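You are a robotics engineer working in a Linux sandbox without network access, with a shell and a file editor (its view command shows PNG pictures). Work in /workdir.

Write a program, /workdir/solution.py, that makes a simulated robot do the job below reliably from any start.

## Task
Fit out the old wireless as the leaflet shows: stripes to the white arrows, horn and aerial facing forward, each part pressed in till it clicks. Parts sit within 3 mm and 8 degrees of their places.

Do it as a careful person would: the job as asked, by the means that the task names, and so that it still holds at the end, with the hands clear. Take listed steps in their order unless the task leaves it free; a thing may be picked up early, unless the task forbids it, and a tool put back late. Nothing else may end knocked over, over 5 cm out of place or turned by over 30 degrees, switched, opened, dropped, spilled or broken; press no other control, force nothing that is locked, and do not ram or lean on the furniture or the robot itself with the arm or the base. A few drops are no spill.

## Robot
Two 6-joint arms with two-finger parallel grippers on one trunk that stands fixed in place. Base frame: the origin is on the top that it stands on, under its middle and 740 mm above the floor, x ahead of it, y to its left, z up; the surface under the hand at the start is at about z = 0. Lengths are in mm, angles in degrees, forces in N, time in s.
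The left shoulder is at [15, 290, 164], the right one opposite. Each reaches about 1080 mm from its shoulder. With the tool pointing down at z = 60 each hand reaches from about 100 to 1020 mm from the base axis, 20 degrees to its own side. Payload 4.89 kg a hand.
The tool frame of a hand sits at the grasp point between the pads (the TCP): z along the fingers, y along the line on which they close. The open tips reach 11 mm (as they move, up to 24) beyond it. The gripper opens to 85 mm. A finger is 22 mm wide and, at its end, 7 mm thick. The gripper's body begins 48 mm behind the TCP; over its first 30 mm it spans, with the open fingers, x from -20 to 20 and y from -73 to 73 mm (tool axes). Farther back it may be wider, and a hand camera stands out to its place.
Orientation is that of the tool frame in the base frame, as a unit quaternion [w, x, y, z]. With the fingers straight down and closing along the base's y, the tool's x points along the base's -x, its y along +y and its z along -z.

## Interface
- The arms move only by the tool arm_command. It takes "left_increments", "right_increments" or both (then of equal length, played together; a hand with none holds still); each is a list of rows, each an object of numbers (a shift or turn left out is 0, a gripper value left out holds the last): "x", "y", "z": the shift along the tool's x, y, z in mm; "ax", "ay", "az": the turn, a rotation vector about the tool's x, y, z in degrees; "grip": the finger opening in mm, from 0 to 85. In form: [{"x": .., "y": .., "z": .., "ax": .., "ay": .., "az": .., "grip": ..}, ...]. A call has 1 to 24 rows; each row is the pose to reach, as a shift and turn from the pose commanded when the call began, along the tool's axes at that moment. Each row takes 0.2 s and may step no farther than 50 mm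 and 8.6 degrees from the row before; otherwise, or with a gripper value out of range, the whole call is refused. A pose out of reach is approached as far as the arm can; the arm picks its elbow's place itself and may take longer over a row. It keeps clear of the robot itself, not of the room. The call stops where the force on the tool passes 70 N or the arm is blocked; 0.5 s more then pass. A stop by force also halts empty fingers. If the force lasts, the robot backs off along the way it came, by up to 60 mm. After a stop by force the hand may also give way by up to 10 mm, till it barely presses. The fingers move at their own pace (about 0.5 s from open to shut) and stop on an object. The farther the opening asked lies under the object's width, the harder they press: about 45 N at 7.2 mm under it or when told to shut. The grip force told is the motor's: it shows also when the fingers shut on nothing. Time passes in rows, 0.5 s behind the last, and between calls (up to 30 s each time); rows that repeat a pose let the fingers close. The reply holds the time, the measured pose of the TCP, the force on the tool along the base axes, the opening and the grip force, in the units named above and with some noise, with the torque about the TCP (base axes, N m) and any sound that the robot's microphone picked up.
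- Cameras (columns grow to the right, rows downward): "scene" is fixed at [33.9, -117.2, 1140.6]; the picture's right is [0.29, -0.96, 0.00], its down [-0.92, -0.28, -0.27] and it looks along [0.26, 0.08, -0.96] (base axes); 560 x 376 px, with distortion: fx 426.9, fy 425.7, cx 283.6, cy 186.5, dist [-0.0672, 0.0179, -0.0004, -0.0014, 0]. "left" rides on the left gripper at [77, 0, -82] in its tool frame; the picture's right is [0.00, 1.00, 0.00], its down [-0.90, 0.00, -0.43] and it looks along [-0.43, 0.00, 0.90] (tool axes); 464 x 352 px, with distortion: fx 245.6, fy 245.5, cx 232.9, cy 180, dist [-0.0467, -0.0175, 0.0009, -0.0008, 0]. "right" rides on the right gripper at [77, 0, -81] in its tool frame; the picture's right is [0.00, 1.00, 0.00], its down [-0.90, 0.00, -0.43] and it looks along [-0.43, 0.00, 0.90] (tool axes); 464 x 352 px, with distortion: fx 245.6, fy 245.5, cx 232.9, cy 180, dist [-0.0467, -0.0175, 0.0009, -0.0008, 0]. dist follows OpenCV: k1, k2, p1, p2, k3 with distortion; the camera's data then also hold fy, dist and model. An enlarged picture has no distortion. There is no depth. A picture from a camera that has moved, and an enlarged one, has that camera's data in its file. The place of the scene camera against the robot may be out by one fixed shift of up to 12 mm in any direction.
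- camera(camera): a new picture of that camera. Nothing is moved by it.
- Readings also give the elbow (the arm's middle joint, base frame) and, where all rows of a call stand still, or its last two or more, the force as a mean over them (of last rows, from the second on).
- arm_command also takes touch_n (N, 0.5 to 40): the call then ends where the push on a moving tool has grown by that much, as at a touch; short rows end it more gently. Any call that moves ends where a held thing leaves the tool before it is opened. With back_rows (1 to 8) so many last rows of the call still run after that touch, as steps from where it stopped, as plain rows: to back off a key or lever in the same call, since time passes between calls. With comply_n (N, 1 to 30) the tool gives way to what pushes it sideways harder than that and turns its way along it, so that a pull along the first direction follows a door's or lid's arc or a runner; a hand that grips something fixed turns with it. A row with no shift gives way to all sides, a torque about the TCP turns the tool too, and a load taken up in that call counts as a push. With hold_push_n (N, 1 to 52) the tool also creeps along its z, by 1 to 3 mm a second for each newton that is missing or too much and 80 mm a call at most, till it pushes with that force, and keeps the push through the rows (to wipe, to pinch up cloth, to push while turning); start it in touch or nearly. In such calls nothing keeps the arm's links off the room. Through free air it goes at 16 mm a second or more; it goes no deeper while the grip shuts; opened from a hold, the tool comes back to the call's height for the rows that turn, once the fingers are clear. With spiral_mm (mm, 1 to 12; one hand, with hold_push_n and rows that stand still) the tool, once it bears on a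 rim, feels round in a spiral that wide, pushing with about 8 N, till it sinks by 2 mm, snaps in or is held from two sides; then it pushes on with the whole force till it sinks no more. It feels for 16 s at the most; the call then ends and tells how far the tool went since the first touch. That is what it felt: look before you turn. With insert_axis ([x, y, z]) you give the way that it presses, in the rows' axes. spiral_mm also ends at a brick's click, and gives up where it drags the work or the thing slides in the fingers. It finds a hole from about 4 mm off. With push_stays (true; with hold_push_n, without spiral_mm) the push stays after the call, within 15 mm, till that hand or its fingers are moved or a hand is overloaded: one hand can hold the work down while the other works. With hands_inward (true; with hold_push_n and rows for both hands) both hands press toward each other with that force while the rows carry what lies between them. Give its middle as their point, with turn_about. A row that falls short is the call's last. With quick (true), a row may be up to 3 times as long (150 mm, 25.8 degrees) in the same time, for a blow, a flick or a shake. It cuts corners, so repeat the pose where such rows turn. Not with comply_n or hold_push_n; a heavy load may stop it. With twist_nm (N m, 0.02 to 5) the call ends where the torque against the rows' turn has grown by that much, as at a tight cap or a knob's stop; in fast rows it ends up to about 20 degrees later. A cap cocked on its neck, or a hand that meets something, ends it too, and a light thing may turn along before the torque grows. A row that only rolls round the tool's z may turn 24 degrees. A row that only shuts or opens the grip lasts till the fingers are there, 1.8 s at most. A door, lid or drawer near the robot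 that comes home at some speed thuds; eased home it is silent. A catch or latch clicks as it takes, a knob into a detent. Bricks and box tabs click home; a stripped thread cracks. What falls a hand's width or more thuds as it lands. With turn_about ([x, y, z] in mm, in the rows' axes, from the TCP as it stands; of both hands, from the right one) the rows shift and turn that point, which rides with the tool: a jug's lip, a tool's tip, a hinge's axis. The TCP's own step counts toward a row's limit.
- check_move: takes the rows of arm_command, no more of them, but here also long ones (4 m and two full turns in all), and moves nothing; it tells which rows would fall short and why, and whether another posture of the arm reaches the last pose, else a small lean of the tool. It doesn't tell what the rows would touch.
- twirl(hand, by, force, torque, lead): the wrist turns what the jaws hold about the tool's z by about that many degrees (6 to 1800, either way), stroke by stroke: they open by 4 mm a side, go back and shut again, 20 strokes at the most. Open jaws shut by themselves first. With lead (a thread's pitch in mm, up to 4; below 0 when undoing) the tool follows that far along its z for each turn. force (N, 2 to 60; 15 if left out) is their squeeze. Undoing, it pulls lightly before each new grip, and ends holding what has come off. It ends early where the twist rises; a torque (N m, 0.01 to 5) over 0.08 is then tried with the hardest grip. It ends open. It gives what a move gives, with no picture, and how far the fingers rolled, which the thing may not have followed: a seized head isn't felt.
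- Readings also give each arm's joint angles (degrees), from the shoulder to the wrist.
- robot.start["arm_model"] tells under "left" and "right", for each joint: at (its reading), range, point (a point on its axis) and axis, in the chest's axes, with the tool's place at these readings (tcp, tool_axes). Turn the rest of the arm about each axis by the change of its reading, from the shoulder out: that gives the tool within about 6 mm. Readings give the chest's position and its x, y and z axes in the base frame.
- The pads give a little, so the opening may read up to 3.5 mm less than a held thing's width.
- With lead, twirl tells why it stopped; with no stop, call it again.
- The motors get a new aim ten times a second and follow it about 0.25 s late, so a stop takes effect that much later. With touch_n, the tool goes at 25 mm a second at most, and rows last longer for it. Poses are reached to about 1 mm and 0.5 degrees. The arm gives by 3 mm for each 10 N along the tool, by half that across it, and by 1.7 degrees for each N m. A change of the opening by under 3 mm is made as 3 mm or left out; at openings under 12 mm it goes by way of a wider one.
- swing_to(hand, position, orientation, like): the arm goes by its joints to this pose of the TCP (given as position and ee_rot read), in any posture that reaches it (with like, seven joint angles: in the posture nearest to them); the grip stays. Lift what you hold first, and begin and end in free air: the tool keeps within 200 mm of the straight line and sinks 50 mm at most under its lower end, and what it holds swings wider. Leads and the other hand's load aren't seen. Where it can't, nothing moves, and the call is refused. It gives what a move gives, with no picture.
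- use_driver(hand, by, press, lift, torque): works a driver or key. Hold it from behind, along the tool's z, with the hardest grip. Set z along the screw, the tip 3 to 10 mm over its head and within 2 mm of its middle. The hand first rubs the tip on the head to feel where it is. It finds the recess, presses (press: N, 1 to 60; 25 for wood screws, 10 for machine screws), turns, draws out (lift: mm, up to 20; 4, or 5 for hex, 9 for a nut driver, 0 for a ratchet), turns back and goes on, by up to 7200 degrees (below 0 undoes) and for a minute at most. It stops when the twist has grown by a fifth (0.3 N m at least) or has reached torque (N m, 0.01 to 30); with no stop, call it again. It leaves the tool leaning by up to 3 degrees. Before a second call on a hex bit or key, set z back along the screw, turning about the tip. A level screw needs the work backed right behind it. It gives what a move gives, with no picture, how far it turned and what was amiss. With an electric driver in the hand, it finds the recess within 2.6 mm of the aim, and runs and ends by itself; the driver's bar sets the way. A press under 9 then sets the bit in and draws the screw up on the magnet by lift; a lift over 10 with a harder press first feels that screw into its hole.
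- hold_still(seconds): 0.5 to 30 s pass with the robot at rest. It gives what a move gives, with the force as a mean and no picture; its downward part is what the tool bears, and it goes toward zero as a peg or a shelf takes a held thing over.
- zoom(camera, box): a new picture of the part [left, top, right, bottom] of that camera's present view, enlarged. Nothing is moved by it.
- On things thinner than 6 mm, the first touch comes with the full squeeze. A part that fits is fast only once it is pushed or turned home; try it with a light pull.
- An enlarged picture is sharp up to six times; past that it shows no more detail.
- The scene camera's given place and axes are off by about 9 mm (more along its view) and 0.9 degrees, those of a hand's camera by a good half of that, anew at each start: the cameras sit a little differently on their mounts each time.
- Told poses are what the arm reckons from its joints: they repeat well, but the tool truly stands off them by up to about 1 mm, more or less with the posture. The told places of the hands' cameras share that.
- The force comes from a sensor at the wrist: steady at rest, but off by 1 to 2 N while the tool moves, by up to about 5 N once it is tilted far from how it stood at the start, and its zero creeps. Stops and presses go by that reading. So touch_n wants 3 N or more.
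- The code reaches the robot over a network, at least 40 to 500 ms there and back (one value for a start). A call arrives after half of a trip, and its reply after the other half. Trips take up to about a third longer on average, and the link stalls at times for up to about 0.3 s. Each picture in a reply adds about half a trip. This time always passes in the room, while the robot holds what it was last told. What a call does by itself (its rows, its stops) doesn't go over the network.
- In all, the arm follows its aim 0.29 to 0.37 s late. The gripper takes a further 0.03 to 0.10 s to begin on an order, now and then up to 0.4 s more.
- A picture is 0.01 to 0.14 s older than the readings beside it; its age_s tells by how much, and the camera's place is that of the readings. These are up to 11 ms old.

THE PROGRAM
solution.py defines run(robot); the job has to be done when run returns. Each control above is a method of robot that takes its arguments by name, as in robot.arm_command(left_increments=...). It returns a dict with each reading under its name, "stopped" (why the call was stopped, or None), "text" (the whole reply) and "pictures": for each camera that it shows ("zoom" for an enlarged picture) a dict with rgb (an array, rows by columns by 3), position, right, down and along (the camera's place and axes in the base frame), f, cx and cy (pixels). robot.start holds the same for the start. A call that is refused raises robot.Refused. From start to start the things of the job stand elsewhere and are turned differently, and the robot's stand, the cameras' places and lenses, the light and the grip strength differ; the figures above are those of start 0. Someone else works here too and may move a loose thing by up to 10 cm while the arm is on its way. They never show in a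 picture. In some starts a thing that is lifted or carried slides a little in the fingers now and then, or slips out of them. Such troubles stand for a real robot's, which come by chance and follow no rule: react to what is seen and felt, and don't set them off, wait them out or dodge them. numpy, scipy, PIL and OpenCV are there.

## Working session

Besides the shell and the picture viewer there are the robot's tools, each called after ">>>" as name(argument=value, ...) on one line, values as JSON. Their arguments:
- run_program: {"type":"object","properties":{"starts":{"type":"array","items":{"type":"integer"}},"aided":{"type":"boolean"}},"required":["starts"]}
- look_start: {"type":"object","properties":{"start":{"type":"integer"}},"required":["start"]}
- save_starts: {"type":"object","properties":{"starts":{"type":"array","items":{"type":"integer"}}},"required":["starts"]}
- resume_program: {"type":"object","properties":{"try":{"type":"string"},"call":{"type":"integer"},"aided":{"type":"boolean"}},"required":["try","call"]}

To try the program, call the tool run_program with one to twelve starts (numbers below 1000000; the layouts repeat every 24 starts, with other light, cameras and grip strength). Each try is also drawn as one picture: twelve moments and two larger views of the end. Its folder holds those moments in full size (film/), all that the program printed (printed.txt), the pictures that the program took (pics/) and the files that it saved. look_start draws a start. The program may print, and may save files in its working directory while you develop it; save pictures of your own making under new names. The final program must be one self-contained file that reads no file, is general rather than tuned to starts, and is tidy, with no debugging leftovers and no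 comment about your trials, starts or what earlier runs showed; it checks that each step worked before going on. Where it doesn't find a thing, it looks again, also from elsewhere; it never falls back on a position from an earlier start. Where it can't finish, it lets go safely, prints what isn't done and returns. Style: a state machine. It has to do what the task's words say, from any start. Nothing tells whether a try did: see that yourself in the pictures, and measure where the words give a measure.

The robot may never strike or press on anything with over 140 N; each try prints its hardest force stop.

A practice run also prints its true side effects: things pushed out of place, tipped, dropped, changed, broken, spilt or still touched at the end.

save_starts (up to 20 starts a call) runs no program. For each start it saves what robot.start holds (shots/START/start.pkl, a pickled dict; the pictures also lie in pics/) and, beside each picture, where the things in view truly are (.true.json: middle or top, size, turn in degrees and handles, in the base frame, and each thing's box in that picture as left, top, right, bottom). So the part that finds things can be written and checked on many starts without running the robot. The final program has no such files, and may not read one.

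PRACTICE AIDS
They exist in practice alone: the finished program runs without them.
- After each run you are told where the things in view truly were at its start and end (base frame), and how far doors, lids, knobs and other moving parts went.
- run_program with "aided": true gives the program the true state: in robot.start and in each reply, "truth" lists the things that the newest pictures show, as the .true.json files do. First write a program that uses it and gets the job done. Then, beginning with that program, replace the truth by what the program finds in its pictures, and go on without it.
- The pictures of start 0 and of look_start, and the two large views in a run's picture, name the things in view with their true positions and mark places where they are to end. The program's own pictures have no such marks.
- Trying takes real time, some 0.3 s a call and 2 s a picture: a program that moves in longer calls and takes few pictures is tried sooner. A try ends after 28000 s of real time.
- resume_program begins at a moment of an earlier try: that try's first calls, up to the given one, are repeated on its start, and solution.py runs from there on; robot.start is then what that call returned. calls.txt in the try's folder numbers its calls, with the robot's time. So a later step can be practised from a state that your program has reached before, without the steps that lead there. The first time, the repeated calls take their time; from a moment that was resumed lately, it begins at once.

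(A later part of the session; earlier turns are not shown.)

```bash
cd /workdir && cat src/d_view.py src/e_find.py
```

```text
# ---------------------------------------------------------------- pictures

class View:
    """A hand camera's picture, free of distortion, with the camera's corrected place."""

    def __init__(self, picture, hand, robot):
        self.hand, self.robot = hand, robot
        self.rgb, self.f = picture["rgb"], float(picture["f"])
        self.centre = np.array([picture["cx"], picture["cy"]]) - 0.5
        if picture.get("dist") is not None:
            lens = np.array([[self.f, 0, self.centre[0]], [0, picture["fy"], self.centre[1]], [0, 0, 1]])
            self.rgb = cv2.undistort(self.rgb, lens, np.asarray(picture["dist"], float))
        self.told = frame(picture["along"], picture["down"], picture["position"])
        self.set_mount(hand.mount)
        self.size = np.array(self.rgb.shape[1::-1])
        self.tone = np.log(cv2.GaussianBlur(self.rgb * hand.gains, (0, 0), 0.7) + 24)

    def set_mount(self, mount):
        self.place = self.told @ mount
        self.eye = self.place[:3, 3]

    def correct(self, change):
        self.place = change @ self.place
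        self.eye = self.place[:3, 3]

    @cached_property
    def odds(self):
        """For each pixel, the chance that it shows each material."""
        red, green, blue = np.moveaxis(self.tone, -1, 0)
        odds = np.empty(red.shape + (len(PALETTE),), np.float32)
        for k, (u0, w0, b0, du, dw, db, common) in enumerate(PALETTE.values()):
            b = ((red + green + blue) / 3 - b0) / db
            u, w = (red - green - u0) / du + 0.5 * b, (green - blue - w0) / dw + 0.4 * b
            odds[..., k] = common / (du * dw * db) * (1 + (b * b + 1.3 * u * u + 1.8 * (w - 0.6 * u) ** 2) / 6) ** -4.5
        odds /= odds.sum(-1, keepdims=True)
        # Thin red lines on a pale ground blur into it, and show only against their surroundings.
        ground = cv2.morphologyEx(self.tone, cv2.MORPH_CLOSE, np.ones((9, 9)))
        dip = ground - self.tone
        streak = np.clip((dip[..., 1] - dip[..., 0] - 0.08) / 0.14, 0, 1) * (dip[..., 2] < 1.25 * dip[..., 1]) * (ground[..., 0] - ground[..., 1] < 0.14)
        odds[..., COLOURS.index("red")] = np.maximum(odds[..., COLOURS.index("red")], streak)
        return odds

    def chance(self, *colours):
        return self.odds[..., [COLOURS.index(colour) for colour in colours]].sum(-1)

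    @cached_property
    def open(self):
        """Which pixels the robot leaves free."""
        mask = np.ones(self.rgb.shape[:2], np.uint8)
        for ball in self.robot[self.depth(self.robot[:, :3]) > self.robot[:, 3] + 12]:
            cv2.circle(mask, np.int32(self.pixels(ball[:3])).tolist(), int(ball[3] * self.f / self.depth(ball[:3])), 0, -1)
        return mask

    def at(self, pixels):
        cells = np.clip(np.rint(pixels), 0, self.size - 1).astype(int)
        return cells[..., 1], cells[..., 0]

    def share(self, pixels, colours):
        """How much each pixel looks like its colour; in the shade some materials pass for others."""
        cells = self.at(pixels)
        return np.where(colours > 0, self.odds[(*cells, colours)] + 0.2 * self.odds[(*cells, SHADED[colours])] * (SHADED[colours] > 0), 0.4)

    def depth(self, points):
        return (points - self.eye) @ self.place[:3, 2]

    def pixels(self, points):
        local = (points - self.eye) @ self.place[:3, :3]
        return local[..., :2] / np.maximum(local[..., 2:], 1.0) * self.f + self.centre

    def rays(self, pixels):
        flat = (np.asarray(pixels, float) - self.centre) / self.f
        return unit(flat @ self.place[:3, :2].T + self.place[:3, 2])

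    def on_level(self, pixels, z):
        rays = self.rays(pixels)
        return self.eye + rays * (z - self.eye[2]) / np.minimum(rays[..., 2:], -0.02)

    def shows(self, pixels, rim=2):
        return ((pixels >= rim) & (pixels <= self.size - 1 - rim)).all(-1)


def sample(image, pixels):
    """Values of an image at a grid (rows, columns, 2) of sub-pixel places."""
    pixels = np.asarray(pixels, np.float32)
    if not pixels.size:
        return np.zeros(pixels.shape[:-1] + image.shape[2:], image.dtype)
    return cv2.remap(image, pixels[..., 0], pixels[..., 1], cv2.INTER_LINEAR, borderMode=cv2.BORDER_REPLICATE)


def behind_balls(balls, points, eye):
    """Which points lie behind any of these balls as seen from the eye."""
    centres, rays = balls[:, :3] - eye, points - eye
    lengths = np.linalg.norm(rays, axis=1, keepdims=True)
    along = (rays / lengths) @ centres.T
    return (((centres * centres).sum(1) - along ** 2 < balls[:, 3] ** 2) & (along > balls[:, 3] + 10) & (along < lengths)).any(1)


def unhidden(view, points, blockers):
    free = view.shows(view.pixels(points)) & ~behind_balls(view.robot, points, view.eye)
    for shape, place in blockers:
        free[free] = ~shape.hides(place, points[free], view.eye)
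    return free


def outline(view, shape, place, blockers=()):
    """The shape's visible edge points, with outward normals in the picture, lengths, colours and kinds."""
    eye = apply(inv(place), view.eye)
    facing = np.einsum("nki,ni->nk", shape.edge_faces, unit(eye - shape.edge_at))
    rim = (facing > 0).sum(1) == 1
    i = np.flatnonzero(rim | (shape.edge_sharp & (facing > 0.12).all(1)))
    points = apply(place, shape.edge_at[i])
    free = unhidden(view, points, [(shape, place), *blockers])
    i, points = i[free], points[free]
    pixels = view.pixels(points)
    way = view.pixels(points + shape.edge_way[i] @ place[:3, :3].T) - pixels
    normals = unit(way[:, ::-1] * (1, -1))
    inner = view.pixels(points + shape.edge_sides[i, facing[i].argmax(1)] @ place[:3, :3].T) - pixels
    normals *= np.where((inner * normals).sum(1) > 0, -1, 1)[:, None]
    return points, normals, np.linalg.norm(way, axis=1) * view.depth(points) / view.f, shape.edge_colour[i], rim[i]


# ---------------------------------------------------------------- finding things

TABLE = ((110, -580), (730, 600))


def gather(views, grid, response, mask=lambda view: view.open):
    """The mean of a response computed from each view, over the views that see each grid point, and their number."""
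    total, count = np.zeros((2, *grid.shape[:-1]), np.float32)
    for view in views:
        pixels = view.pixels(grid)
        seen = view.shows(pixels)
        cells = view.at(pixels[seen])
        weight = mask(view)[cells]
        total[seen] += response(view)[cells] * weight
        count[seen] += weight
    return total / (count + 0.5), count


def spot_keys(views, key, low, high):
    """Points within a box where the views agree on a patch of the key's colour and size, best first.

    A very small patch is a line on a pale ground."""
    colour, _, radius = key
    step = 3.0 if radius < 8 else 5.0
    grid = np.stack([level_grid(low, high, z, step) for z in np.arange(low[2], high[2], 1.5 * step)]).astype(np.float32)

    def response(view):
        size, odds = radius * view.f / (view.eye[2] - 40), view.chance(colour)
        if radius > 18:
            odds = cv2.morphologyEx(odds, cv2.MORPH_CLOSE, np.ones((int(1.3 * size) | 1,) * 2))
        patch, around = cv2.GaussianBlur(odds, (0, 0), 0.6 * size), (int(6 * size) | 1,) * 2
        if radius < 8:
            pale = cv2.GaussianBlur(view.chance("cream", "board", "wood") + odds, (0, 0), size)
            return 1.5 * (patch - 2 * cv2.blur(odds, around)) * np.clip(2.5 * pale - 1.2, 0, 1)
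        return patch - 0.8 * cv2.blur(odds, around)

    score = gather(views, grid, response)[0]
    peaks = (score == ndimage.maximum_filter(score, (9, *[int(2.2 * max(radius, 8) / step) | 1] * 2))) & (score > 0.03)
    return grid[peaks][np.argsort(-score[peaks])].astype(float)


def cover(shape, places, views):
    """For each of a stack of places, how well the views show each of the shape's colours there, from 0 to 1."""
    points, colours, firsts, sights, weights = shape.looks
    points = np.float32(points @ places[:, :3, :3].transpose(0, 2, 1) + places[:, None, :3, 3])
    found, whole = 0.0, 1e-6
    for view in views:
        pixels = view.pixels(points)
        weight = weights[(np.einsum("nji,nj->ni", places[:, :3, :3], view.eye - points[:, 0]) @ sights.T).argmax(1)]
        seen = view.shows(pixels) * view.open[view.at(pixels)]
        found += np.add.reduceat(weight * np.where(seen, np.minimum(view.share(pixels, colours) / 0.6, 1), 0.25), firsts, 1)
        whole += np.add.reduceat(weight, firsts, 1)
    say = np.sqrt(whole)
    return np.exp((say * np.log(found / whole + 0.08)).sum(1) / say.sum(1)) - 0.08 - np.maximum(-points[..., 2].min(1) - 3, 0) / 30


def improve(shape, key, places, views, dice, spreads):
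    """Random search from a stack of places for the best cover; gives the better ones with their scores."""
    _, key_at, radius = key
    places = places @ shift(*key_at)
    for spread in spreads:
        jitter = dice.normal(0, spread, (len(places), 12, 6)) * ([0.35 * radius + 2] * 3 + [0.14] * 3)
        jitter[:, 0] = 0
        tries = np.repeat(places[:, None], 12, 1)
        tries[..., :3, :3] = Rotation.from_rotvec(jitter[..., 3:].reshape(-1, 3)).as_matrix().reshape(-1, 12, 3, 3) @ tries[..., :3, :3]
        tries[..., :3, 3] += jitter[..., :3]
        scores = cover(shape, tries.reshape(-1, 4, 4) @ shift(*-np.array(key_at)), views).reshape(-1, 12)
        best = np.argsort(-scores.max(1))[:10]
        places, scores = tries[best, scores[best].argmax(1)], scores[best].max(1)
    return places @ shift(*-np.array(key_at)), scores


def showing(views, point, count=4):
    """The views that show a point best."""
    def rating(view):
        pixel = view.pixels(point)
        return np.minimum(pixel, view.size - pixel).min() * max(view.depth(point), 0) / view.f * view.open[view.at(pixel)]

    return [view for view in sorted(views, key=rating, reverse=True)[:count] if rating(view) > 3]


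def match(part, place, views, blockers, reaches, **options):
    """Fits a part to the views; gives its place and how sure that is, from 0 to 1."""
    options.setdefault("sway", (12, 12, 12, 15, 15, 0.01 if part.kind == "valve" else 15))
    place, edges = fit(part.shape, place, views, blockers, reaches, **options)
    return place, edges * np.sqrt(max(agreement(part.shape, place, views, blockers), 0))


def agreement(shape, place, views, blockers):
    """How well the views show each of the shape's colours where it faces them; the worst colour counts most."""
    points, normals = apply(place, shape.skin_at), shape.skin_normal @ place[:3, :3].T
    found, whole = np.zeros(len(COLOURS)), np.zeros(len(COLOURS))
    for view in views:
        facing = (unit(view.eye - points) * normals).sum(1)
        i = np.flatnonzero(facing > 0.3)
        i = i[unhidden(view, points[i], [(shape, place), *blockers])]
        weight, share = facing[i] ** 3 * shape.skin_area[i], view.share(view.pixels(points[i]), shape.skin_colour[i])
        found += np.bincount(shape.skin_colour[i], weight * np.minimum(share / 0.4, 1), len(COLOURS))
        whole += np.bincount(shape.skin_colour[i], weight, len(COLOURS))
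    weight = np.minimum(whole, 40 * len(views))
    return np.exp(weight @ np.log(found / (whole + 1e-6) + 0.02) / weight.sum()) if weight.sum() else 0.0


def key_leads(part, key, views, world, low, high, count):
    """For the best patches of the key's colour in a box: the views that show each, and a few places for the part there."""
    yaws, leads, starts = np.array([turn(Z, yaw) for yaw in range(0, 360, 15)]), [], []
    turns = np.concatenate([yaws @ inv(frame(up, X + 2 * Y + 3 * Z)) for up in part.ups]) @ shift(*-np.array(key[1]))
    spots = spot_keys(views, key, low, high)
    ranks = np.arange(len(spots), dtype=float)
    for thing in world.things:
        if thing.place is not None and thing is not part and (thing.opaque or isinstance(thing, Cloths)):
            inside = thing.shape.distance(apply(inv(thing.place), spots)) < (2 if isinstance(thing, Part) else -3)
            ranks[inside] += np.inf if thing.opaque else 40
    for spot in spots[np.argsort(ranks)[:min(3 * count, np.isfinite(ranks).sum())]]:
        near, places = showing(views, spot), shift(*spot) @ turns
        if near:
            places, scores = improve(part.shape, key, places[np.argsort(-cover(part.shape, places, near))[:20]], near, world.dice, (1.0,))
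            leads.append((scores[0] + 0.3 * 0.75 ** len(leads), places, near))
    for _, places, near in sorted(leads, key=lambda lead: -lead[0])[:count]:
        places, scores = improve(part.shape, key, places, near, world.dice, (0.8, 0.5, 0.3, 0.15))
        places = [p for k, p in enumerate(places) if scores[k] > max(0.1, scores[0] - 0.15) and (gap(places[:k], p)[1] > 30).all()][:3]
        if part.kind == "knob" and places:
            places.append(places[0] @ shift(*key[1]) @ turn(Z, 180) @ shift(*-np.array(key[1])))
        starts.append((near, places))
    return starts


def search(part, views, world, low=TABLE[0], high=TABLE[1], top=60.0, count=6):
    """The likely places of a part like this one in a region, with how sure each is, best first."""
    others, yaws = world.standing([part]), np.array([turn(Z, yaw) for yaw in range(0, 360, 15)])
    starts = [start for key in part.keys for start in key_leads(part, key, views, world, (*low, 12), (*high, top + part.shape.reach), count)]
    for board in world.things:
        for kind, foot in board.holes if board.place is not None else ():
            places = board.place @ shift(*foot) @ (yaws[:1] if kind in ("coil", "valve") else yaws)
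            near = showing(views, apply(places[0], part.shape.middle))
            if kind == part.kind and near and ((places[0, :2, 3] > low) & (places[0, :2, 3] < high)).all():
                starts.append((near, places[np.argsort(-cover(part.shape, places, near))[:2]]))
    found = [(*max((match(part, p, near, others, (6, 3.5, 2.5)) for p in places), key=lambda f: f[1]), near) for near, places in starts if len(places)]
    found.sort(key=lambda f: -f[1])
    for k, (place, quality, near) in enumerate(found[:4] if part.shape.reach > 55 else ()):
        found[k] = *max((place, quality), match(part, place, near, others, (12, 8, 5, 3.5, 2.5)), key=lambda f: f[1]), near
    taken = [thing.middle for thing in world.things if isinstance(thing, Part) and thing.place is not None and thing is not part]
    found = [f[:2] for f in found if all(np.linalg.norm(apply(f[0], part.shape.middle) - middle) > 16 for middle in taken)]
    return sorted(found, key=lambda f: -f[1])


def search_boards(views, boards, world):
    """Places the boards where the views show their pale rectangles."""
    grid = level_grid((0, -700), (640, 700), 12, 5.0)
    pale = gather(views, grid, lambda view: view.chance("board", "wood", "cream"))[0] * (grid[..., 0] < 540)
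    cells, scores = level_grid((-200, -200), (201, 201), 0, 5.0), []
    for yaw in range(0, 180, 4):
        beyond = (np.abs(apply(turn(Z, -yaw), cells))[..., :2] - (115, 140)).max(-1)
        scores.append(cv2.filter2D(pale, -1, np.float32((beyond < 0) - 1.5 * ((beyond > 0) & (beyond < 18))), borderType=cv2.BORDER_CONSTANT))
    scores, fits = np.array(scores), []
    for _ in boards:
        k, row, column = np.unravel_index(scores.argmax(), scores.shape)
        at = grid[row, column] * (1, 1, 0)
        scores[:, np.linalg.norm(grid - at, axis=-1) < 230] = -np.inf
        near = [view for view in views if view.shows(view.pixels(at), -150)]
        fits.append([max((fit(board.shape, shift(*at) @ turn(Z, 4 * k + half), near, world.standing(boards), (14, 7, 3), (30, 30, 0.1, 0.02, 0.02, 10))
                          for half in (0, 180)), key=lambda f: f[1]) for board in boards])
    if fits[0][0][1] + fits[1][1][1] < fits[0][1][1] + fits[1][0][1]:
        fits.reverse()
    for k, board in enumerate(boards):
        board.place = fits[k][k][0] if fits[k][k][1] > 0.3 else None


class Cloths(Thing):
    """What else lies on the table, taken to be soft: the room that no view shows to be bare."""

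    CELL = 5.0

    def __init__(self):
        super().__init__("cloths", None, opaque=False)
        self.grid = np.stack([level_grid(*TABLE, z, self.CELL) for z in np.arange(5, 70, self.CELL)]).astype(np.float32)
        self.filled = np.zeros(self.grid.shape[:-1], bool)

    def update(self, views, parts, furniture):
        def beside_parts(view):
            mask = view.open.copy()
            for part in parts:
                if part.place is not None and view.depth(part.middle) > 60:
                    hull = cv2.convexHull(np.int32(view.pixels(apply(part.place, 1.1 * part.shape.corners - 0.1 * part.shape.middle))))
                    cv2.fillConvexPoly(mask, hull, 0)
            return mask

        bare, count = gather(views, self.grid, lambda view: cv2.blur(view.chance("table", "brown", "board", "wood", "black"), (7, 7)), beside_parts)
        self.filled = np.where(count > 1, bare < 0.27, self.filled)
        for thing in furniture:
            self.filled[:, thing.shape.distance(apply(inv(thing.place), self.grid[0])) < 4] = False
        filled = np.logical_and.accumulate(self.filled | np.roll(self.filled, -2, 0), 0) & self.filled
        patches = ndimage.label(ndimage.binary_opening(filled[2], np.ones((4, 4))))[0]
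        large = (np.bincount(patches.ravel()) * self.CELL ** 2 > 2500)[patches] & (patches > 0)
        points = self.grid[filled & ndimage.binary_dilation(large)]
        self.shape, self.place = (Heap(points, self.CELL), np.eye(4)) if len(points) > 50 else (None, None)


AROUND = np.arange(0, 360, 2)


def base_bands(view, place, blockers):
    """Round a valve's base: how pale it is, and how squarely the view sees it there (0 where it doesn't)."""
    normals = slant(AROUND - 90, 90)
    points = apply(place, 13.3 * normals + np.arange(20.0, 35.0, 2)[:, None, None] * Z)
    facing = (unit(view.eye - points[3]) * (normals @ place[:3, :3].T)).sum(1)
    seen = unhidden(view, points.reshape(-1, 3), blockers).reshape(points.shape[:2]) & (facing > 0.1)
    pale = np.ma.masked_array(sample(view.tone, view.pixels(points))[..., 2], ~seen)
    weight = np.where(seen.sum(0) >= 3, facing, 0)
    pale = np.ma.median(pale, 0).filled(0)
    return pale - (np.percentile(pale[weight > 0], 35) if weight.any() else 0), weight


def find_stripe(shape, place, views, blockers, within=180):
    """The valve's place turned so that its front lies on the white stripe, how clear the stripe is, and how well each side was seen."""
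    total, whole, worst = np.zeros(len(AROUND)), np.full(len(AROUND), 0.05), np.full(len(AROUND), 9.0)
    for view in views:
        seen = fit(shape, place, [view], blockers, (2, 1.2), (1.5, 1.5, 1.5, 0.7, 0.7, 0.01), place @ shift(z=26))[0]
        pale, weight = base_bands(view, seen, [(shape, seen), *blockers])
        inner = np.sort([np.roll(pale, k) for k in range(-3, 4)], 0)[:4].mean(0)
        sides = [np.where(np.roll(weight, 8 * s) > 0.15, np.mean([np.roll(pale, k * s) for k in (7, 8, 9)], 0), 0) for s in (-1, 1)]
        score = inner - 0.7 * np.maximum(*sides) - 0.3 * np.minimum(*sides)
        weight = np.maximum(weight - 0.25, 0) * (np.roll(weight, 3) * np.roll(weight, -3) > 0)
        total, whole = total + weight * score, whole + weight
        worst = np.minimum(worst, np.where(weight > 0.25, ndimage.maximum_filter1d(score, 9, mode="wrap"), 9))
    score = np.minimum(total / whole, 2 * worst)
    best = np.where(np.abs(wrap(AROUND)) <= within, score, -9).argmax()
    near = np.maximum(np.roll(score, 5 - best)[:11] - 0.5 * score[best], 1e-6)
    return place @ turn(Z, AROUND[best] + 2 * (near @ np.arange(-5, 6)) / near.sum()), score[best], np.roll(whole, -best)
```

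```bash
cd /workdir && cat src/e_fit.py src/f_set.py src/g_arm.py src/h_world.py
```

```text
# ---------------------------------------------------------------- fitting a shape to pictures

STEPS = np.linspace(-1, 1, 41)


def edge_profiles(view, shape, place, blockers, reach):
    """Along a line across each visible edge point: how much each step looks like that edge."""
    points, normals, lengths, colours, rim = outline(view, shape, place, blockers)
    scale = view.f / view.depth(points)
    pixels = view.pixels(points)[:, None] + normals[:, None] * (scale[:, None] * STEPS * reach)[..., None]
    across = normals[:, None] * np.maximum(0.8, scale * reach / 30)[:, None, None]
    contrast, askew = (np.linalg.norm(sample(view.tone, pixels + d) - sample(view.tone, pixels - d), axis=-1) for d in (across, across[..., ::-1] * (1, -1)))
    contrast = np.maximum(contrast - 0.8 * askew, 0)
    strength = contrast ** 2 / (contrast + 0.12)
    depth = normals[:, None] * np.maximum(2.2, scale * 0.3 * reach)[:, None, None]
    inner, outer = (view.share(pixels + side * depth, colours[:, None]) for side in (-1, 1))
    like = np.minimum(strength, 0.35) ** 2 * strength * np.where(rim[:, None], (0.05 + inner) * (1.15 - outer), 1.0)
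    like = like / (like.max(1, keepdims=True, initial=0) + 1e-5)
    # A mirror shows its surroundings at its rim, so only a slender piece of one has a sure outline.
    local = apply(inv(place), points)
    mirror = (colours == COLOURS.index("steel")) & (np.hypot(local[:, 0], local[:, 1]) > 10.5)
    lengths = lengths * np.where(mirror, 0.04, np.where(rim, 1.0, 0.6))
    outward = unit(np.cross(view.rays(view.pixels(points)), np.cross(normals @ view.place[:3, :2].T, view.place[:3, 2])))
    outward *= np.sign(((outward @ view.place[:3, :2]) * normals).sum(1))[:, None]
    return points, outward, lengths, like, strength


def fit(shape, place, views, blockers=(), reaches=(6, 3, 1.5), sway=(30, 30, 30, 30, 30, 30), about=None, anchor=None, wobbles=None):
    """The place at which the shape's edges lie on those in the views, and the share of them that does.

    It may differ from the anchor by about sway (mm and degrees, in the frame about); each view may be off by its wobble."""
    anchor = place if anchor is None else anchor
    about = anchor @ shift(*shape.middle) if about is None else about
    wobbles = np.full(len(views), 0.7) if wobbles is None else np.asarray(wobbles, float)
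    prior = 1 / np.r_[np.array(sway) * np.r_[1, 1, 1, np.radians([1, 1, 1])], np.repeat(wobbles, 3)] ** 2
    offsets = np.zeros((len(views), 3))
    for reach in reaches:
        rows, likes, weights = [], [], []
        for k, view in enumerate(views):
            points, outward, lengths, like, _ = edge_profiles(view, shape, shift(*offsets[k]) @ place, blockers, reach)
            local, row = outward @ about[:3, :3], np.zeros((len(points), len(prior)))
            row[:, :6] = np.c_[local, np.cross(apply(inv(about), points), local)]
            row[:, 6 + 3 * k:9 + 3 * k] = outward
            rows.append(row), likes.append(like), weights.append(lengths)
        rows, likes, weights = map(np.concatenate, (rows, likes, weights))
        so_far = inv(about) @ place @ inv(anchor) @ about
        so_far = np.r_[so_far[:3, 3], Rotation.from_matrix(so_far[:3, :3]).as_rotvec(), offsets.ravel()]
        x = np.zeros(len(prior))
        for spread in np.geomspace(0.7, 0.18, 10) * reach:
            odds = likes * np.exp(-0.5 * ((STEPS * reach - (rows @ x)[:, None]) / spread) ** 2)
            total = odds.sum(1) + 1e-9
            trust = weights * total / (total + 0.3) / (12 * (0.1 + spread ** 2))
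            x = np.linalg.solve(rows.T @ (rows * trust[:, None]) + np.diag(prior), rows.T @ (trust * (odds @ STEPS) * reach / total) - prior * so_far)
        place, offsets = about @ nudge(x) @ inv(about) @ place, offsets + x[6:].reshape(-1, 3)
    return place, support(shape, [shift(*offset) @ place for offset in offsets], views, blockers)


def support(shape, places, views, blockers=()):
    """The share of the shape's visible edges that the views bear out."""
    found, whole = 0.0, 40.0
    for view, place in zip(views, places):
        _, _, lengths, like, strength = edge_profiles(view, shape, place, blockers, 3.0)
        near = np.abs(STEPS) * 3 < 0.4 + 0.6 * view.depth(apply(place, shape.middle)) / view.f
        found += lengths @ (np.sqrt(like) * np.minimum(strength / 0.06, 1))[:, near].max(1, initial=0)
        whole += lengths.sum()
    return found / whole


# ---------------------------------------------------------------- the set's place and the cameras' mounts

def mark_template(scale, degrees, size):
    image = np.zeros((4 * size, 4 * size), np.uint8)
    centres = apply(turn(Z, degrees), np.c_[MARKS[:, :2], np.zeros(len(MARKS))])
    for (x, y, _), (_, _, a, b, t) in zip(centres, MARKS):
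        box = (2 * size + 4 * scale * x, 2 * size + 4 * scale * y), (8 * scale * a, 8 * scale * b), t + degrees
        cv2.fillConvexPoly(image, np.int32(cv2.boxPoints(box)), 255)
    return cv2.GaussianBlur(cv2.resize(image, (size, size), interpolation=cv2.INTER_AREA).astype(np.float32), (0, 0), 1.2)


def level_grid(low, high, z, step):
    xs, ys = np.meshgrid(np.arange(low[0], high[0], step), np.arange(low[1], high[1], step))
    return np.stack([xs, ys, np.full_like(xs, z, dtype=float)], -1)


def search_set(view):
    """The set's rough place from its bright marks on black, and how well they match."""
    grid = level_grid((-20, -400), (760, 440), SET_TOP, 2.0)
    pixels = view.pixels(grid)
    grey = cv2.GaussianBlur(view.rgb.max(2), (0, 0), max(0.6 * view.f / view.eye[2], 0.3))
    grey = np.where(view.shows(pixels), sample(grey, pixels), 255).astype(np.float32)
    ground = cv2.morphologyEx(grey, cv2.MORPH_OPEN, np.ones((5, 5)))
    dark = cv2.blur((ground < 0.75 * np.percentile(view.rgb.max(2), 70)).astype(np.float32), (9, 9)) > 0.8
    bright = cv2.GaussianBlur((np.clip((grey - ground) / (ground + 20), 0, 1) * dark).astype(np.float32), (0, 0), 1.2) + 0.01

    def match(scale, degrees):
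        scores = cv2.matchTemplate(bright, mark_template(scale / 2, degrees, 160), cv2.TM_CCOEFF_NORMED)
        _, best, _, (u, v) = cv2.minMaxLoc(scores)
        return best, scale, degrees, grid[v + 80, u + 80]

    _, _, rough, _ = max((match(1, a) for a in range(0, 360, 3)), key=lambda m: m[0])
    score, scale, degrees, at = max((match(s, rough + a) for s in np.arange(0.93, 1.08, 0.02) for a in (-2, -1, 0, 1, 2)), key=lambda m: m[0])
    return pose(turn(Z, degrees)[:3, :3], view.eye + (at - view.eye) / scale), score


def spot_marks(view, place, blockers=(), slack=2.0):
    """The marks seen near where they should be: their numbers and their middles in the picture."""
    grey, found = view.rgb.astype(np.float32).mean(2), []
    free = unhidden(view, apply(place, np.c_[MARKS[:, :2], np.full(len(MARKS), 1.0)]), blockers)
    for i in np.flatnonzero(free):
        x, y, a, b, t = MARKS[i]
        patch = apply(turn(Z, t), level_grid((-a - 2, -b - 2), (a + 2.01, b + 2.01), 0, 0.2))
        middle = np.array([x, y, 0])
        for _ in range(4):
            pixels = view.pixels(apply(place, patch + middle))
            values = sample(grey, pixels)
            rim = np.r_[values[0], values[-1], values[:, 0], values[:, -1]]
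            low, high = np.median(rim), np.percentile(values, 97)
            if high - low < 18 or not view.shows(pixels, 1).all():
                break
            weight = np.clip((values - low) / (high - low) - 0.25, 0, 0.5)
            middle = middle + (patch * weight[..., None]).sum((0, 1)) / weight.sum()
        else:
            if np.percentile(np.abs(rim - low), 95) < 0.27 * (high - low) and np.hypot(*(middle[:2] - (x, y))) < slack:
                found.append((i, *view.pixels(apply(place, middle))))
    return np.array(found).reshape(-1, 3)


def mark_errors(view, place, spots):
    """How far, in mm, the spotted marks lie from those of a set at this place."""
    points = apply(place, np.c_[MARKS[spots[:, 0].astype(int), :2], np.zeros(len(spots))])
    return (view.pixels(points) - spots[:, 1:]) * view.depth(points)[:, None] / view.f


def settle_set(views, place, blockers=(), sway=(20, 20, 20, 0.02, 0.02, 0.1), slack=3.0):
    """The set's place that fits the marks in these views, and the marks that agree with it."""
    start, spots = place, []
    for reach in (slack, 2.0, 1.2):
        spots = [spot_marks(view, place, blockers, reach) for view in views]
        if sum(map(len, spots)) < 3:
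            break

        def errors(v):
            return np.concatenate([mark_errors(view, start @ nudge(v), s).ravel() for view, s in zip(views, spots)] + [0.15 * v / sway])

        place = start @ nudge(least_squares(errors, np.zeros(6), loss="soft_l1", f_scale=0.25, x_scale=sway).x)
    return place, [s[np.linalg.norm(mark_errors(view, place, s), axis=1) < 0.8] for view, s in zip(views, spots)]


def solve_mounts(sights, hands, place):
    """Sets the cameras' mounts from (view, spots) pairs taken in several postures, and gives the set's place."""
    def state(v):
        for k, hand in enumerate(hands):
            hand.mount = nudge(v[6 * k + 6:6 * k + 12])
        return shift(*v[:3]) @ place @ nudge(np.r_[0, 0, 0, v[3:6]])

    def errors(v):
        where, wobbles = state(v), v[6 + 6 * len(hands):].reshape(-1, 6)
        rows = [np.r_[(where[2, 3] - SET_TOP) / 0.5, where[:2, 2] / 0.002], (v[6:6 + 6 * len(hands)].reshape(-1, 6) / (6, 6, 10, 0.015, 0.015, 0.015)).ravel(),
                (wobbles / (0.6, 0.6, 0.6, 0.0012, 0.0012, 0.0012)).ravel()]
        for (view, spots), wobble in zip(sights, wobbles):
            view.set_mount(view.hand.mount @ nudge(wobble))
            rows.append(mark_errors(view, where, spots).ravel() / 0.25)
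        return np.concatenate(rows)

    count = 1 + len(hands) + len(sights)
    place = state(least_squares(errors, np.zeros(6 * count), x_scale=[1, 1, 1, 0.003, 0.003, 0.003] * count).x)
    for view, _ in sights:
        view.set_mount(view.hand.mount)
    return place


def flat_set(place):
    return shift(place[0, 3], place[1, 3], SET_TOP) @ turn(Z, heading(place[:3, 0]))


def white_balance(views, place):
    """Gains for red, green and blue that make the set's black top neutral."""
    points = apply(place, level_grid((-150, -85), (150, 30), 0, 3.0).reshape(-1, 3))
    logs = np.log(np.concatenate([sample(cv2.blur(v.rgb, (5, 5)), v.pixels(points[unhidden(v, points, ())])[None])[0] for v in views]) + 1.0)
    return np.exp(-np.median(logs - logs.mean(1, keepdims=True), 0)).astype(np.float32)


# ---------------------------------------------------------------- the arms
# Joint vectors hold the six moving joints in degrees; functions take whole stacks of them.

UPPER_ARM, FOREARM, SHOULDER_OUT, WRIST_OUT, WRIST_AHEAD, HAND = 425.0, 392.0, 138.0, 134.0, 100.0, 242.0
CAMERA = frame((-0.43, 0, 0.903), (-0.903, 0, -0.43), (77, 0, -81.5))


def tip_reach(width):
    """How far the finger tips lie beyond the TCP at this opening."""
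    return np.sqrt(57.15 ** 2 - (width / 2 - 5.35) ** 2) - 32.6


def hand_balls(width):
    """The gripper as balls (x, y, z, radius) in the tool frame; the first PAD_BALLS are the fingers' ends."""
    y, z = width / 2, tip_reach(width)
    ends = [(x, y + 3.5, z - back, 3.9) for x in (-7.7, 0, 7.7) for back in (3.3, 10, 17, 24, 31)]
    ends += [(0, y + 8, z - back, 6) for back in (12, 21, 30)]
    links = [(x, y + out, z - back, 11) for x in (-6, 6) for out, back in ((8, 44), (23, 49))]
    links += [(0, (y + 25) * (1 - s) + 62 * s, (z - 52) * (1 - s) - 80 * s, 15) for s in (0.35, 0.7, 1)]
    links += [(x, y / 2 + 9, z / 2 - 66, 10) for x in (-10, 10)] + [(0, 14, -66, 19), (0, 24, -86, 23)]
    body = [(0, 0, -66, 19), (0, 0, -120, 43), (0, 0, -150, 43), (50, 0, -118, 14), (79, 0, -97, 27),
            (-43, -7, -92, 15), (-43, 7, -92, 15), (-40, 0, -108, 20)]
    ends, links = np.array(ends), np.array(links)
    return np.concatenate([ends, ends * (1, -1, 1, 1), links, links * (1, -1, 1, 1), body])


PAD_BALLS = 36


def place_balls(poses, balls):
    """Balls given in one frame, carried to each of a stack of poses."""
    centres = np.einsum("nij,kj->nki", poses[:, :3, :3], balls[:, :3]) + poses[:, None, :3, 3]
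    return np.concatenate([centres, np.broadcast_to(balls[:, 3:], centres.shape[:2] + (1,))], -1)


def ball_gap(a, b):
    """The least gap between stacks of balls (n, k, 4) and (n or 1, m, 4)."""
    p, q = a[..., :3], b[..., :3]
    square = (p * p).sum(-1)[:, :, None] + (q * q).sum(-1)[:, None] - 2 * p @ q.transpose(0, 2, 1)
    return (np.sqrt(np.maximum(square, 0)) - a[:, :, None, 3] - b[:, None, :, 3]).min((1, 2), initial=999)


class Arm:
    """Kinematics of one arm in its elbow-up, wrist-forward posture."""

    def __init__(self, name, start):
        model = start["arm_model"][name]
        self.side = -1.0 if name == "left" else 1.0
        self.base = np.asarray(start["chest position"], float) + model["point"][0]
        self.range = np.delete(np.array(model["range"], float), 2, 0) + (4, -4)
        self.range[4] = (24, 156)

    def _plane(self, j1):
        h = self.side * np.radians(j1)
        return np.stack([np.cos(h), np.sin(h), 0 * h], -1), np.stack([-np.sin(h), np.cos(h), 0 * h], -1)

    def _chain(self, q):
        ahead, across = self._plane(q[:, 0])
        j2, j4, j5, j6, j7 = np.radians(q[:, 1:].T)[..., None]
        elbow = self.base + UPPER_ARM * (np.sin(j2) * ahead + np.cos(j2) * Z)
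        wrist = elbow + FOREARM * (np.sin(j2 + j4) * ahead + np.cos(j2 + j4) * Z)
        axis = np.cos(j2 + j4 - j5) * ahead - np.sin(j2 + j4 - j5) * Z
        out = self.side * across
        z = np.cos(j6) * out + np.sin(j6) * np.cross(across, axis)
        x = -np.cos(j7) * axis - self.side * np.sin(j7) * np.cross(z, axis)
        return out, elbow, wrist, axis, x, z

    def tools(self, q):
        out, _, wrist, axis, x, z = self._chain(np.atleast_2d(q))
        t = np.tile(np.eye(4), (len(x), 1, 1))
        t[:, :3] = np.stack([x, np.cross(z, x), z, wrist + WRIST_OUT * out + WRIST_AHEAD * axis + HAND * z], -1)
        return t

    def joints(self, tools):
        """Joint vectors for a stack of tool poses, and which of them can be reached."""
        tools = np.reshape(tools, (-1, 4, 4))
        x, z = tools[:, :3, 0], tools[:, :3, 2]
        centre = tools[:, :3, 3] - HAND * z - self.base
        radius = np.hypot(centre[:, 0], centre[:, 1])
        j1 = wrap(np.degrees(self.side * np.arctan2(centre[:, 1], centre[:, 0]) - np.arcsin(WRIST_OUT / np.maximum(radius, WRIST_OUT))))
        ahead, across = self._plane(j1)
        axis = unit(np.cross(z, across))
        wrist = centre - WRIST_AHEAD * axis
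        a, b = (wrist * ahead).sum(1), wrist[:, 2]
        j4 = np.arccos(np.clip((a * a + b * b - UPPER_ARM ** 2 - FOREARM ** 2) / (2 * UPPER_ARM * FOREARM), -1, 1))
        j2 = np.arctan2(a, b) - np.arctan2(FOREARM * np.sin(j4), UPPER_ARM + FOREARM * np.cos(j4))
        j5 = j2 + j4 - np.arctan2(-axis[:, 2], (axis * ahead).sum(1))
        j6 = np.arccos(np.clip(self.side * (z * across).sum(1), -1, 1))
        j7 = np.arctan2(-self.side * (x * np.cross(z, axis)).sum(1), -(x * axis).sum(1))
        q = np.column_stack([j1, *np.degrees([j2, j4, j5, j6, j7])])
        q[:, 3] = wrap(q[:, 3] - 100) + 100
        return q, self.allows(q) & (radius > WRIST_OUT + 35)

    def allows(self, q):
        return ((q >= self.range[:, 0]) & (q <= self.range[:, 1])).all(-1) & (q[..., 2] > 18)

    def link_balls(self, q):
        """The links as three stacks of balls: shoulder and upper arm, forearm, wrist."""
        out, elbow, wrist, axis, _, z = self._chain(np.atleast_2d(q))
        centre = wrist + WRIST_OUT * out + WRIST_AHEAD * axis
        upper = [(self.base + o * out, 63) for o in (30, 75, 118, 158)] + [(elbow + o * out, 62) for o in (25, 85, 145)]
        upper += [(self.base + (elbow - self.base) * s + SHOULDER_OUT * out, 54) for s in np.linspace(0.14, 0.86, 7)]
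        fore = [(elbow + (wrist - elbow) * s + 7 * out, 46) for s in np.linspace(0.15, 0.88, 7)]
        hand = [(wrist + o * out, 48) for o in (-5, 65, WRIST_OUT)] + [(centre - o * axis, 48) for o in (120, 50, 0)]
        hand += [(centre + o * z, 46) for o in (-22, 45)]
        return [np.stack([np.c_[p, np.full(len(p), r)] for p, r in group], 1) for group in (upper, fore, hand)]

    def column(self):
        return np.array([(*self.base[:2], z, r) for z, r in ((20, 80), (70, 70), (120, 66), (170, 68))], float)


# ---------------------------------------------------------------- what stands where, and ways between

TRAVEL_GAP = 18.0
TRAVEL_FLOOR = 160.0
LINK_FLOOR = 95.0
JOINT_MM = np.array([7.0, 8.0, 6.5, 4.5, 4.5, 1.6])
MAST = np.array([(-0.25 * (z - 100), 0, z, 24) for z in range(100, 900, 30)]
                + [(x, 0, 80, 36) for x in range(-100, 71, 28)] + [(0, 0, 25, 55)], float)


class Hand:
    """One arm as last read, with its camera's mount and the part it holds (at pose hold in the tool frame)."""

    def __init__(self, name, start):
        self.name, self.arm, self.mount = name, Arm(name, start), np.eye(4)
        self.gains = np.ones(3, np.float32)
        self.other = self.load = self.site = self.hold = None

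    def read(self, reply):
        w, x, y, z = reply[self.name + "_ee_rot"]
        self.tool = pose(Rotation.from_quat([x, y, z, w]).as_matrix(), reply[self.name + "_position"])
        self.q = np.delete(np.array(reply[self.name + "_joint angles"], float), 2)
        self.width = float(np.clip(reply[self.name + "_width"], 0, 85))
        self.squeeze = reply[self.name + "_finger_force"]
        self.force = np.array(reply[self.name + "_wrist_force"], float)

    def end_balls(self):
        """The gripper and its load as balls in the tool frame."""
        balls = hand_balls(self.width)
        if self.load:
            balls = np.concatenate([balls, place_balls(self.hold[None], self.load.balls)[0]])
        return balls

    def balls(self, q=None, ends=None):
        q = self.q if q is None else q
        ends = place_balls(self.arm.tools(q), self.end_balls() if ends is None else ends)
        return np.concatenate([ends, *self.arm.link_balls(q), self.arm.column()[None]], 1)[0]


class World:
    def __init__(self, things):
        self.things = things
        self.dice = np.random.default_rng(0)

    def standing(self, skip=()):
        """The shapes and places of the things that hide what lies behind them."""
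        return [(t.shape, t.place) for t in self.things if t.place is not None and t.opaque and t not in skip]

    def room(self, balls, skip=()):
        """The least gap from each of a stack of ball sets to the table and the things on it."""
        least = (balls[..., 2] - balls[..., 3]).min(1)
        low, high = (balls[..., :3] - balls[..., 3:]).min(1), (balls[..., :3] + balls[..., 3:]).max(1)
        for shape, place in ((t.shape, t.place) for t in self.things if t.place is not None and t not in skip):
            corners = apply(place, shape.corners)
            near = ((low < corners.max(0) + 30) & (high > corners.min(0) - 30)).all(1)
            if near.any():
                least[near] = np.minimum(least[near], shape.gap(place, balls[near]))
        return np.minimum(least, 30.0)

    def arm_room(self, hand, q, ends, others):
        """The least gap that the links keep from everything, and the gripper from the robot, less a reserve."""
        upper, fore, wrist = hand.arm.link_balls(q)
        ends = place_balls(hand.arm.tools(q), ends)
        fixed = np.concatenate([MAST, others])[None]
        own = np.concatenate([upper, np.broadcast_to(hand.arm.column(), (len(upper), 4, 4))], 1)
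        return np.min([self.room(np.concatenate([fore, wrist], 1)) - 6, 5 * self.room(upper[:, :4]),
                       (wrist[..., 2] - wrist[..., 3]).min(1) - LINK_FLOOR,
                       ball_gap(np.concatenate([upper, fore, wrist, ends], 1), fixed) - 6,
                       ball_gap(np.concatenate([wrist[:, 2:], ends], 1), own) - 6,
                       ball_gap(ends, fore) + 4], 0)

    def clearance(self, hand, q, others, ends=None):
        q, ends = np.atleast_2d(q), hand.end_balls() if ends is None else ends
        return np.minimum(self.room(place_balls(hand.arm.tools(q), ends)), self.arm_room(hand, q, ends, others))

    def route(self, hand, goal):
        """Joint vectors that lead from where the hand is to the goal in free air, or None."""
        arm, others, ends = hand.arm, hand.other.balls(), np.array([hand.q, goal])
        tips = arm.tools(ends)
        tight = np.minimum(self.clearance(hand, ends, others) - 1.5, TRAVEL_GAP)

        def free(q):
            tools = arm.tools(q)
            away = np.array([np.add(*(np.array(gap(tools, tip)) * [[1], [1.5]])) for tip in tips])
            need = np.minimum((tight[:, None] + 0.2 * away).min(0), TRAVEL_GAP)
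            at = tools[:, :3, 3]
            high = at[:, 2] > np.minimum((tips[:, 2, 3:] + 0.25 * away).min(0) - 4, TRAVEL_FLOOR)
            inside = ((at > (60, -720, 0)) & (at < (760, 720, 700))).all(1) | (away.min(0) < 120)
            return (self.clearance(hand, q, others) >= need) & high & inside

        def passable(a, b):
            return free(np.linspace(a, b, int(np.abs(b - a) @ JOINT_MM / 22) + 3)).all()

        if passable(*ends):
            return [goal]
        lifted = [shift(z=up) @ tip @ shift(z=-back) for tip in tips for up, back in ((50, 0), (0, 50), (110, 0), (60, 60), (190, 0))]
        q, ok = arm.joints(np.array(lifted))
        nodes = np.concatenate([ends, q[ok]])
        for spread in (0.4, 0.8, 1.3):
            share = self.dice.random((120, 1))
            q = ends[0] * (1 - share) + ends[1] * share + self.dice.normal(0, spread, (120, 6)) * (25, 18, 25, 25, 20, 40) - (0, 6, 8, 8, 0, 0)
            q = q[arm.allows(q)]
            nodes = np.concatenate([nodes, q[free(q)][:22]])
            cost = np.linalg.norm((nodes[:, None] - nodes) * JOINT_MM, axis=-1) + 120
            checked = set()
            while len(checked) < 260:
                before = dijkstra(cost, indices=0, return_predecessors=True)[1]
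                if before[1] < 0:
                    break
                path = [1]
                while path[0]:
                    path.insert(0, before[path[0]])
                for i, j in zip(path, path[1:]):
                    if (i, j) not in checked:
                        checked.add((i, j))
                        if not passable(nodes[i], nodes[j]):
                            cost[i, j] = cost[j, i] = 0
                            break
                else:
                    return list(nodes[path[1:]])
        return None
```

```bash
cd /workdir && cat src/i_rig.py src/j_calib.py
```

```text
# ---------------------------------------------------------------- driving the robot

DOWN = pose(np.diag([-1.0, 1.0, -1.0]))
OUTLOOKS = slant(np.r_[0, np.tile(np.arange(0, 360, 30), 4)], np.r_[0, np.repeat((18, 34, 50, 66), 12)])
ATTITUDES = np.array([turn(Z, yaw) @ DOWN @ turn(Y, pitch) for yaw in range(0, 360, 20) for pitch in (25, 0, -20, -40)])


class Setback(Exception):
    """A step did not work as it should."""


class Rig:
    """The robot's calls, in terms of poses and views."""

    def __init__(self, robot, world):
        self.robot, self.world, self.clicks = robot, world, 0
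        self.hands = [Hand(name, robot.start) for name in ("left", "right")]
        self.hands[0].other, self.hands[1].other = self.hands[::-1]
        self.read(robot.start)

    def read(self, reply):
        for hand in self.hands:
            hand.read(reply)
        self.clicks += sum("snap" in line for line in reply.get("text", "").splitlines() if line.startswith("heard"))
        return reply

    def command(self, hand, rows, **options):
        return self.read(self.robot.arm_command(**{hand.name + "_increments": rows}, **options))

    def wait(self, seconds=0.5):
        return self.read(self.robot.hold_still(seconds=seconds))

    def grip(self, hand, width):
        return self.command(hand, [{"grip": float(np.clip(width, 0, 85))}])

    def play(self, hand, tools, **options):
        """Runs through these tool poses and comes to rest; gives the reason for a stop, if any."""
        base = hand.tool
        for first in range(0, len(tools), 24):
            steps = inv(base) @ np.array(tools[first:first + 24])
            numbers = np.c_[steps[:, :3, 3], Rotation.from_matrix(steps[:, :3, :3]).as_rotvec(degrees=True)]
            reply = self.command(hand, [dict(zip(("x", "y", "z", "ax", "ay", "az"), map(float, row))) for row in numbers], **options)
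            if reply["stopped"]:
                return reply["stopped"]
            base = base @ steps[-1]
        for _ in range(6):
            before = hand.tool
            if max(gap(before, base)) < 1.2:
                break
            self.wait()
            if max(gap(before, hand.tool)) < 0.4:
                break
        return None

    def glide(self, hand, goal, step=20.0, **options):
        """Moves in a straight line, by step mm a row at most."""
        far, wide = gap(hand.tool, goal)
        count = int(max(far / step, wide / min(step / 2, 7))) + 1
        return self.play(hand, [blend(hand.tool, goal, (k + 1) / count) for k in range(count)] + [goal], **options)

    def follow(self, hand, path):
        """Moves along joint-space legs, easing into each corner."""
        tools, begin = [], hand.q
        error = hand.tool @ inv(hand.arm.tools(begin)[0])
        for end in path:
            line = np.linspace(begin, end, 60)
            poses = error @ hand.arm.tools(line)
            far, wide = gap(poses[1:], poses[:-1])
            effort = np.r_[0, np.cumsum(np.max([far / 36, wide / 7.5, np.abs(end - begin).max() / 59 / 9 + 0 * far], 0) + 1e-6)]
            marks = np.r_[np.linspace(0, effort[-1], int(effort[-1]) + 2)[1:]]
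            marks = np.r_[marks[:-1], marks[-1] - 0.3 * marks[0], marks[-1], marks[-1]]
            tools += list(error @ hand.arm.tools(begin + np.interp(marks, effort, np.linspace(0, 1, 60))[:, None] * (end - begin)))
            begin = end
        return self.play(hand, tools)

    def rest_postures(self, hand):
        q = np.array([(j1, j2, j4, j2 + j4, 90, np.clip(hand.q[5], -120, 120)) for j1 in (-85, -50, -20, 10, 35) for j2, j4 in ((-30, 90), (-15, 50))])
        return q[self.world.clearance(hand, q, hand.other.arm.column()) > 8]

    def make_way(self, hand, postures):
        """Sends the other arm to rest if it is near any of these postures of the hand and holds nothing."""
        mine = np.concatenate([hand.balls(q) for q in postures])[None]
        if not hand.other.load and ball_gap(mine, hand.other.balls()[None])[0] < 32:
            self.send_to_rest(hand.other, mine)

    def send_to_rest(self, hand, keep_from):
        rests = self.rest_postures(hand)
        gaps = np.array([min(ball_gap(keep_from, hand.balls(q)[None])[0], 60) for q in rests])
        for k in np.argsort(np.abs(rests - hand.q) @ JOINT_MM - 60 * gaps)[:4]:
            path = self.world.route(hand, rests[k])
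            if path:
                return self.follow(hand, path)
        return None

    def travel(self, hand, goal, then=()):
        """Brings the tool to the goal through free air; then lists the tool poses that it will go on to."""
        q, ok = hand.arm.joints(np.array([goal, *then]))
        if not ok[0]:
            raise Setback("a pose is out of reach")
        self.make_way(hand, q)
        for attempt in range(3):
            if np.less(gap(hand.tool, goal), (4, 2)).all():
                return
            path = self.world.route(hand, q[0]) if self.world.clearance(hand, q[0], hand.other.balls())[0] > -1 else None
            if path:
                stop = self.follow(hand, path)
                self.check_load(hand)
                if stop:
                    self.glide(hand, shift(z=15) @ hand.tool, 6, touch_n=20)
                    raise Setback("something is in the arm's way")
            elif attempt == 0 and not hand.other.load:
                self.send_to_rest(hand.other, np.concatenate([hand.balls(p) for p in np.linspace(hand.q, q[0], 4)])[None])
        if gap(hand.tool, goal)[0] > 8:
            raise Setback("there is no free way")

    def holds(self, hand, site):
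        return hand.squeeze > 8 and abs(hand.width + 1 - site.width) < 6

    def check_load(self, hand):
        if hand.load and not self.holds(hand, hand.site):
            raise Setback("it has slipped in the fingers")

    def look(self, hand, target=None, radius=0.0):
        """A picture from the hand's camera as it stands, enlarged to a ball round the target."""
        camera, box = hand.tool @ CAMERA @ hand.mount, None
        if target is not None:
            x, y, z = apply(inv(camera), target)
            half = np.clip(245.6 * radius * np.linalg.norm([x, y, z]) / max(z, 1) ** 2, 30, 176) * np.array([464 / 352, 1])
            middle = np.clip(np.array([x, y]) * 245.6 / max(z, 1) + (232, 179), half, (464, 352) - half)
            box = [float(v) for v in np.r_[middle - half, middle + half]] if half[1] < 165 else None
        reply = self.robot.zoom(camera=hand.name, box=box) if box else self.robot.camera(camera=hand.name)
        robot = np.concatenate([h.balls(ends=hand_balls(h.width) + (0, 0, 0, 1.5)) for h in self.hands] + [MAST])
        return View(reply["pictures"]["zoom" if box else hand.name], hand, robot)

    def framed(self, hand, cameras, target, radius):
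        """Which camera poses have the ball round the target in the picture and clear of the fingers."""
        local = np.einsum("nji,nj->ni", cameras[:, :3, :3], target - cameras[:, :3, 3])
        size = np.degrees(np.arcsin(np.minimum(radius / np.linalg.norm(local, axis=1), 1)))
        inside = (np.degrees(np.arctan2(np.abs(local[:, :2]), local[:, 2:])) + size[:, None] < (42, 35)).all(1)
        fingers = place_balls(inv(CAMERA)[None], hand.end_balls())[0]
        fingers = fingers[fingers[:, 2] > 35]
        apart = angle(local[:, None], fingers[:, :3]) - np.degrees(np.arcsin(fingers[:, 3] / np.linalg.norm(fingers[:, :3], axis=1)))
        return inside & (apart.min(1) > size)

    def seek_view(self, hands, target, radius, distance, worth, core=None, probes=None, blockers=()):
        """Goes to the free camera pose that is worth most for the way there, and takes a picture of the target.

        The ball of radius core has to be in the picture, and the probe points should not be hidden."""
        target, options = np.asarray(target, float), []
        probes = target[None] if probes is None else probes
        busy = np.concatenate([MAST] + [h.balls(ends=hand_balls(h.width)) if h.load else h.arm.column() for h in self.hands])
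        hidden = [np.any([behind_balls(busy, probes, eye)] + [shape.hides(place, probes, eye) for shape, place in blockers], 0).mean()
                  for eye in target + OUTLOOKS * distance]
        scales = np.repeat((1, 1.25, 1.55), len(OUTLOOKS))
        cameras = np.repeat((ATTITUDES @ CAMERA)[None], len(scales), 0)
        cameras[..., :3, 3] = (target + np.tile(OUTLOOKS, (3, 1)) * distance * scales[:, None])[:, None]
        cameras, flaws = cameras.reshape(-1, 4, 4), np.repeat(3 * np.tile(hidden, 3) + 0.6 * (scales - 1), len(ATTITUDES))
        for hand in hands:
            q, ok = hand.arm.joints(cameras @ inv(CAMERA))
            ok[ok] = self.framed(hand, cameras[ok], target, core or radius)
            value = worth(cameras[ok]) - flaws[ok] - np.abs(q[ok] - hand.q) @ JOINT_MM / 3000
            options += [(v, hand, posture, camera[:3, 3]) for v, posture, camera in zip(value, q[ok], cameras[ok])]
        options.sort(key=lambda option: -option[0])
        for first in range(0, min(len(options), 2400), 80):
            good = []
            for hand in hands:
                mine = [option for option in options[first:first + 80] if option[1] is hand]
                postures, others = np.reshape([option[2] for option in mine], (-1, 6)), hand.other.balls()
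                now, later = (self.world.clearance(hand, postures, balls) > TRAVEL_GAP + 2 for balls in (others, others if hand.other.load else hand.other.arm.column()))
                for (v, _, q, eye), free, links in zip(*(compress(items, later) for items in (mine, now, np.concatenate(hand.arm.link_balls(postures), 1)))):
                    screen = np.concatenate([links, others]) if free and not hand.other.load else links
                    good.append((v - 0.4 * (not free) - 3 * behind_balls(screen, probes, eye).mean(), hand, q))
            for _, hand, q in sorted(good, key=lambda option: -option[0])[:2]:
                try:
                    self.travel(hand, hand.arm.tools(q)[0])
                except Setback:
                    continue
                return self.look(hand, target, radius)
        raise Setback("there is no place to look from")


def novelty(views, target):
    """Rates camera poses by how far they differ from these views in bearing on the target and in attitude."""
    def worth(cameras):
        value = np.ones(len(cameras))
        for view in views:
            sight = angle(cameras[:, :3, 3] - target, view.eye - target)
            value = np.minimum(value, np.minimum(sight, 50) / 75 + np.minimum(gap(cameras, view.place)[1], 90) / 270)
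        return 2.5 * value - 0.03 * np.maximum(angle(cameras[:, :3, 3] - target, Z) - 35, 0)
    return worth


def overhead(views, target, up=Z):
    """Rates camera poses that look steeply down on the target, and from elsewhere than these views."""
    def worth(cameras):
        value = -angle(cameras[:, :3, 3] - target, up) / 30
        for view in views:
            value -= 2 * np.maximum(1 - angle(cameras[:, :3, 3] - target, view.eye - target) / 28, 0)
        return value
    return worth


def locate_set(rig, blockers=()):
    """Searches for the set from above and gives its place."""
    views = []
    for target in ((310, 20, SET_TOP), (310, 120, SET_TOP), (310, -80, SET_TOP), (310, 20, SET_TOP), (400, 20, SET_TOP)):
        views.append(rig.seek_view([h for h in rig.hands if not h.load], target, 290, 380, overhead(views, target), core=120))
        rough, score = search_set(views[-1])
        place, spots = settle_set(views[-1:], rough, blockers, slack=4.0)
        if score > 0.22 and len(spots[0]) >= 12:
            return flat_set(place)
    raise Setback("the set is not to be seen")


def calibrate(rig, place):
    """Measures how both cameras sit on their mounts from the marks on the set; gives the set's exact place."""
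    sights, middle = [], place[:3, 3]
    for hand in rig.hands:
        views, good = [], 0
        while good < 6 and len(views) < 10:
            def worth(cameras, side=(-1) ** len(views)):
                sideways = side * (unit(middle - cameras[:, :3, 3]) * cameras[:, :3, 0]).sum(1)
                return novelty(views, middle)(cameras) + 1.5 * np.minimum(sideways, 0.35)

            views.append(rig.seek_view([hand], middle, 140, 290, worth, core=75))
            seen, spots = settle_set(views[-1:], place, slack=4.0)
            if len(spots[0]) < 25:
                seen, spots = settle_set(views[-1:], search_set(views[-1])[0], slack=4.0)
            if len(spots[0]) >= 20 and gap(seen, place)[1] < 8:
                sights.append((views[-1], spots[0]))
                good += 1
                if good <= 2:
                    place = flat_set(solve_mounts(sights, rig.hands, place))
        if good < 3:
            raise Setback("the set's marks cannot be made out")
        hand.gains = white_balance([view for view, _ in sights if view.hand is hand], place)
    return flat_set(solve_mounts(sights, rig.hands, place))
```

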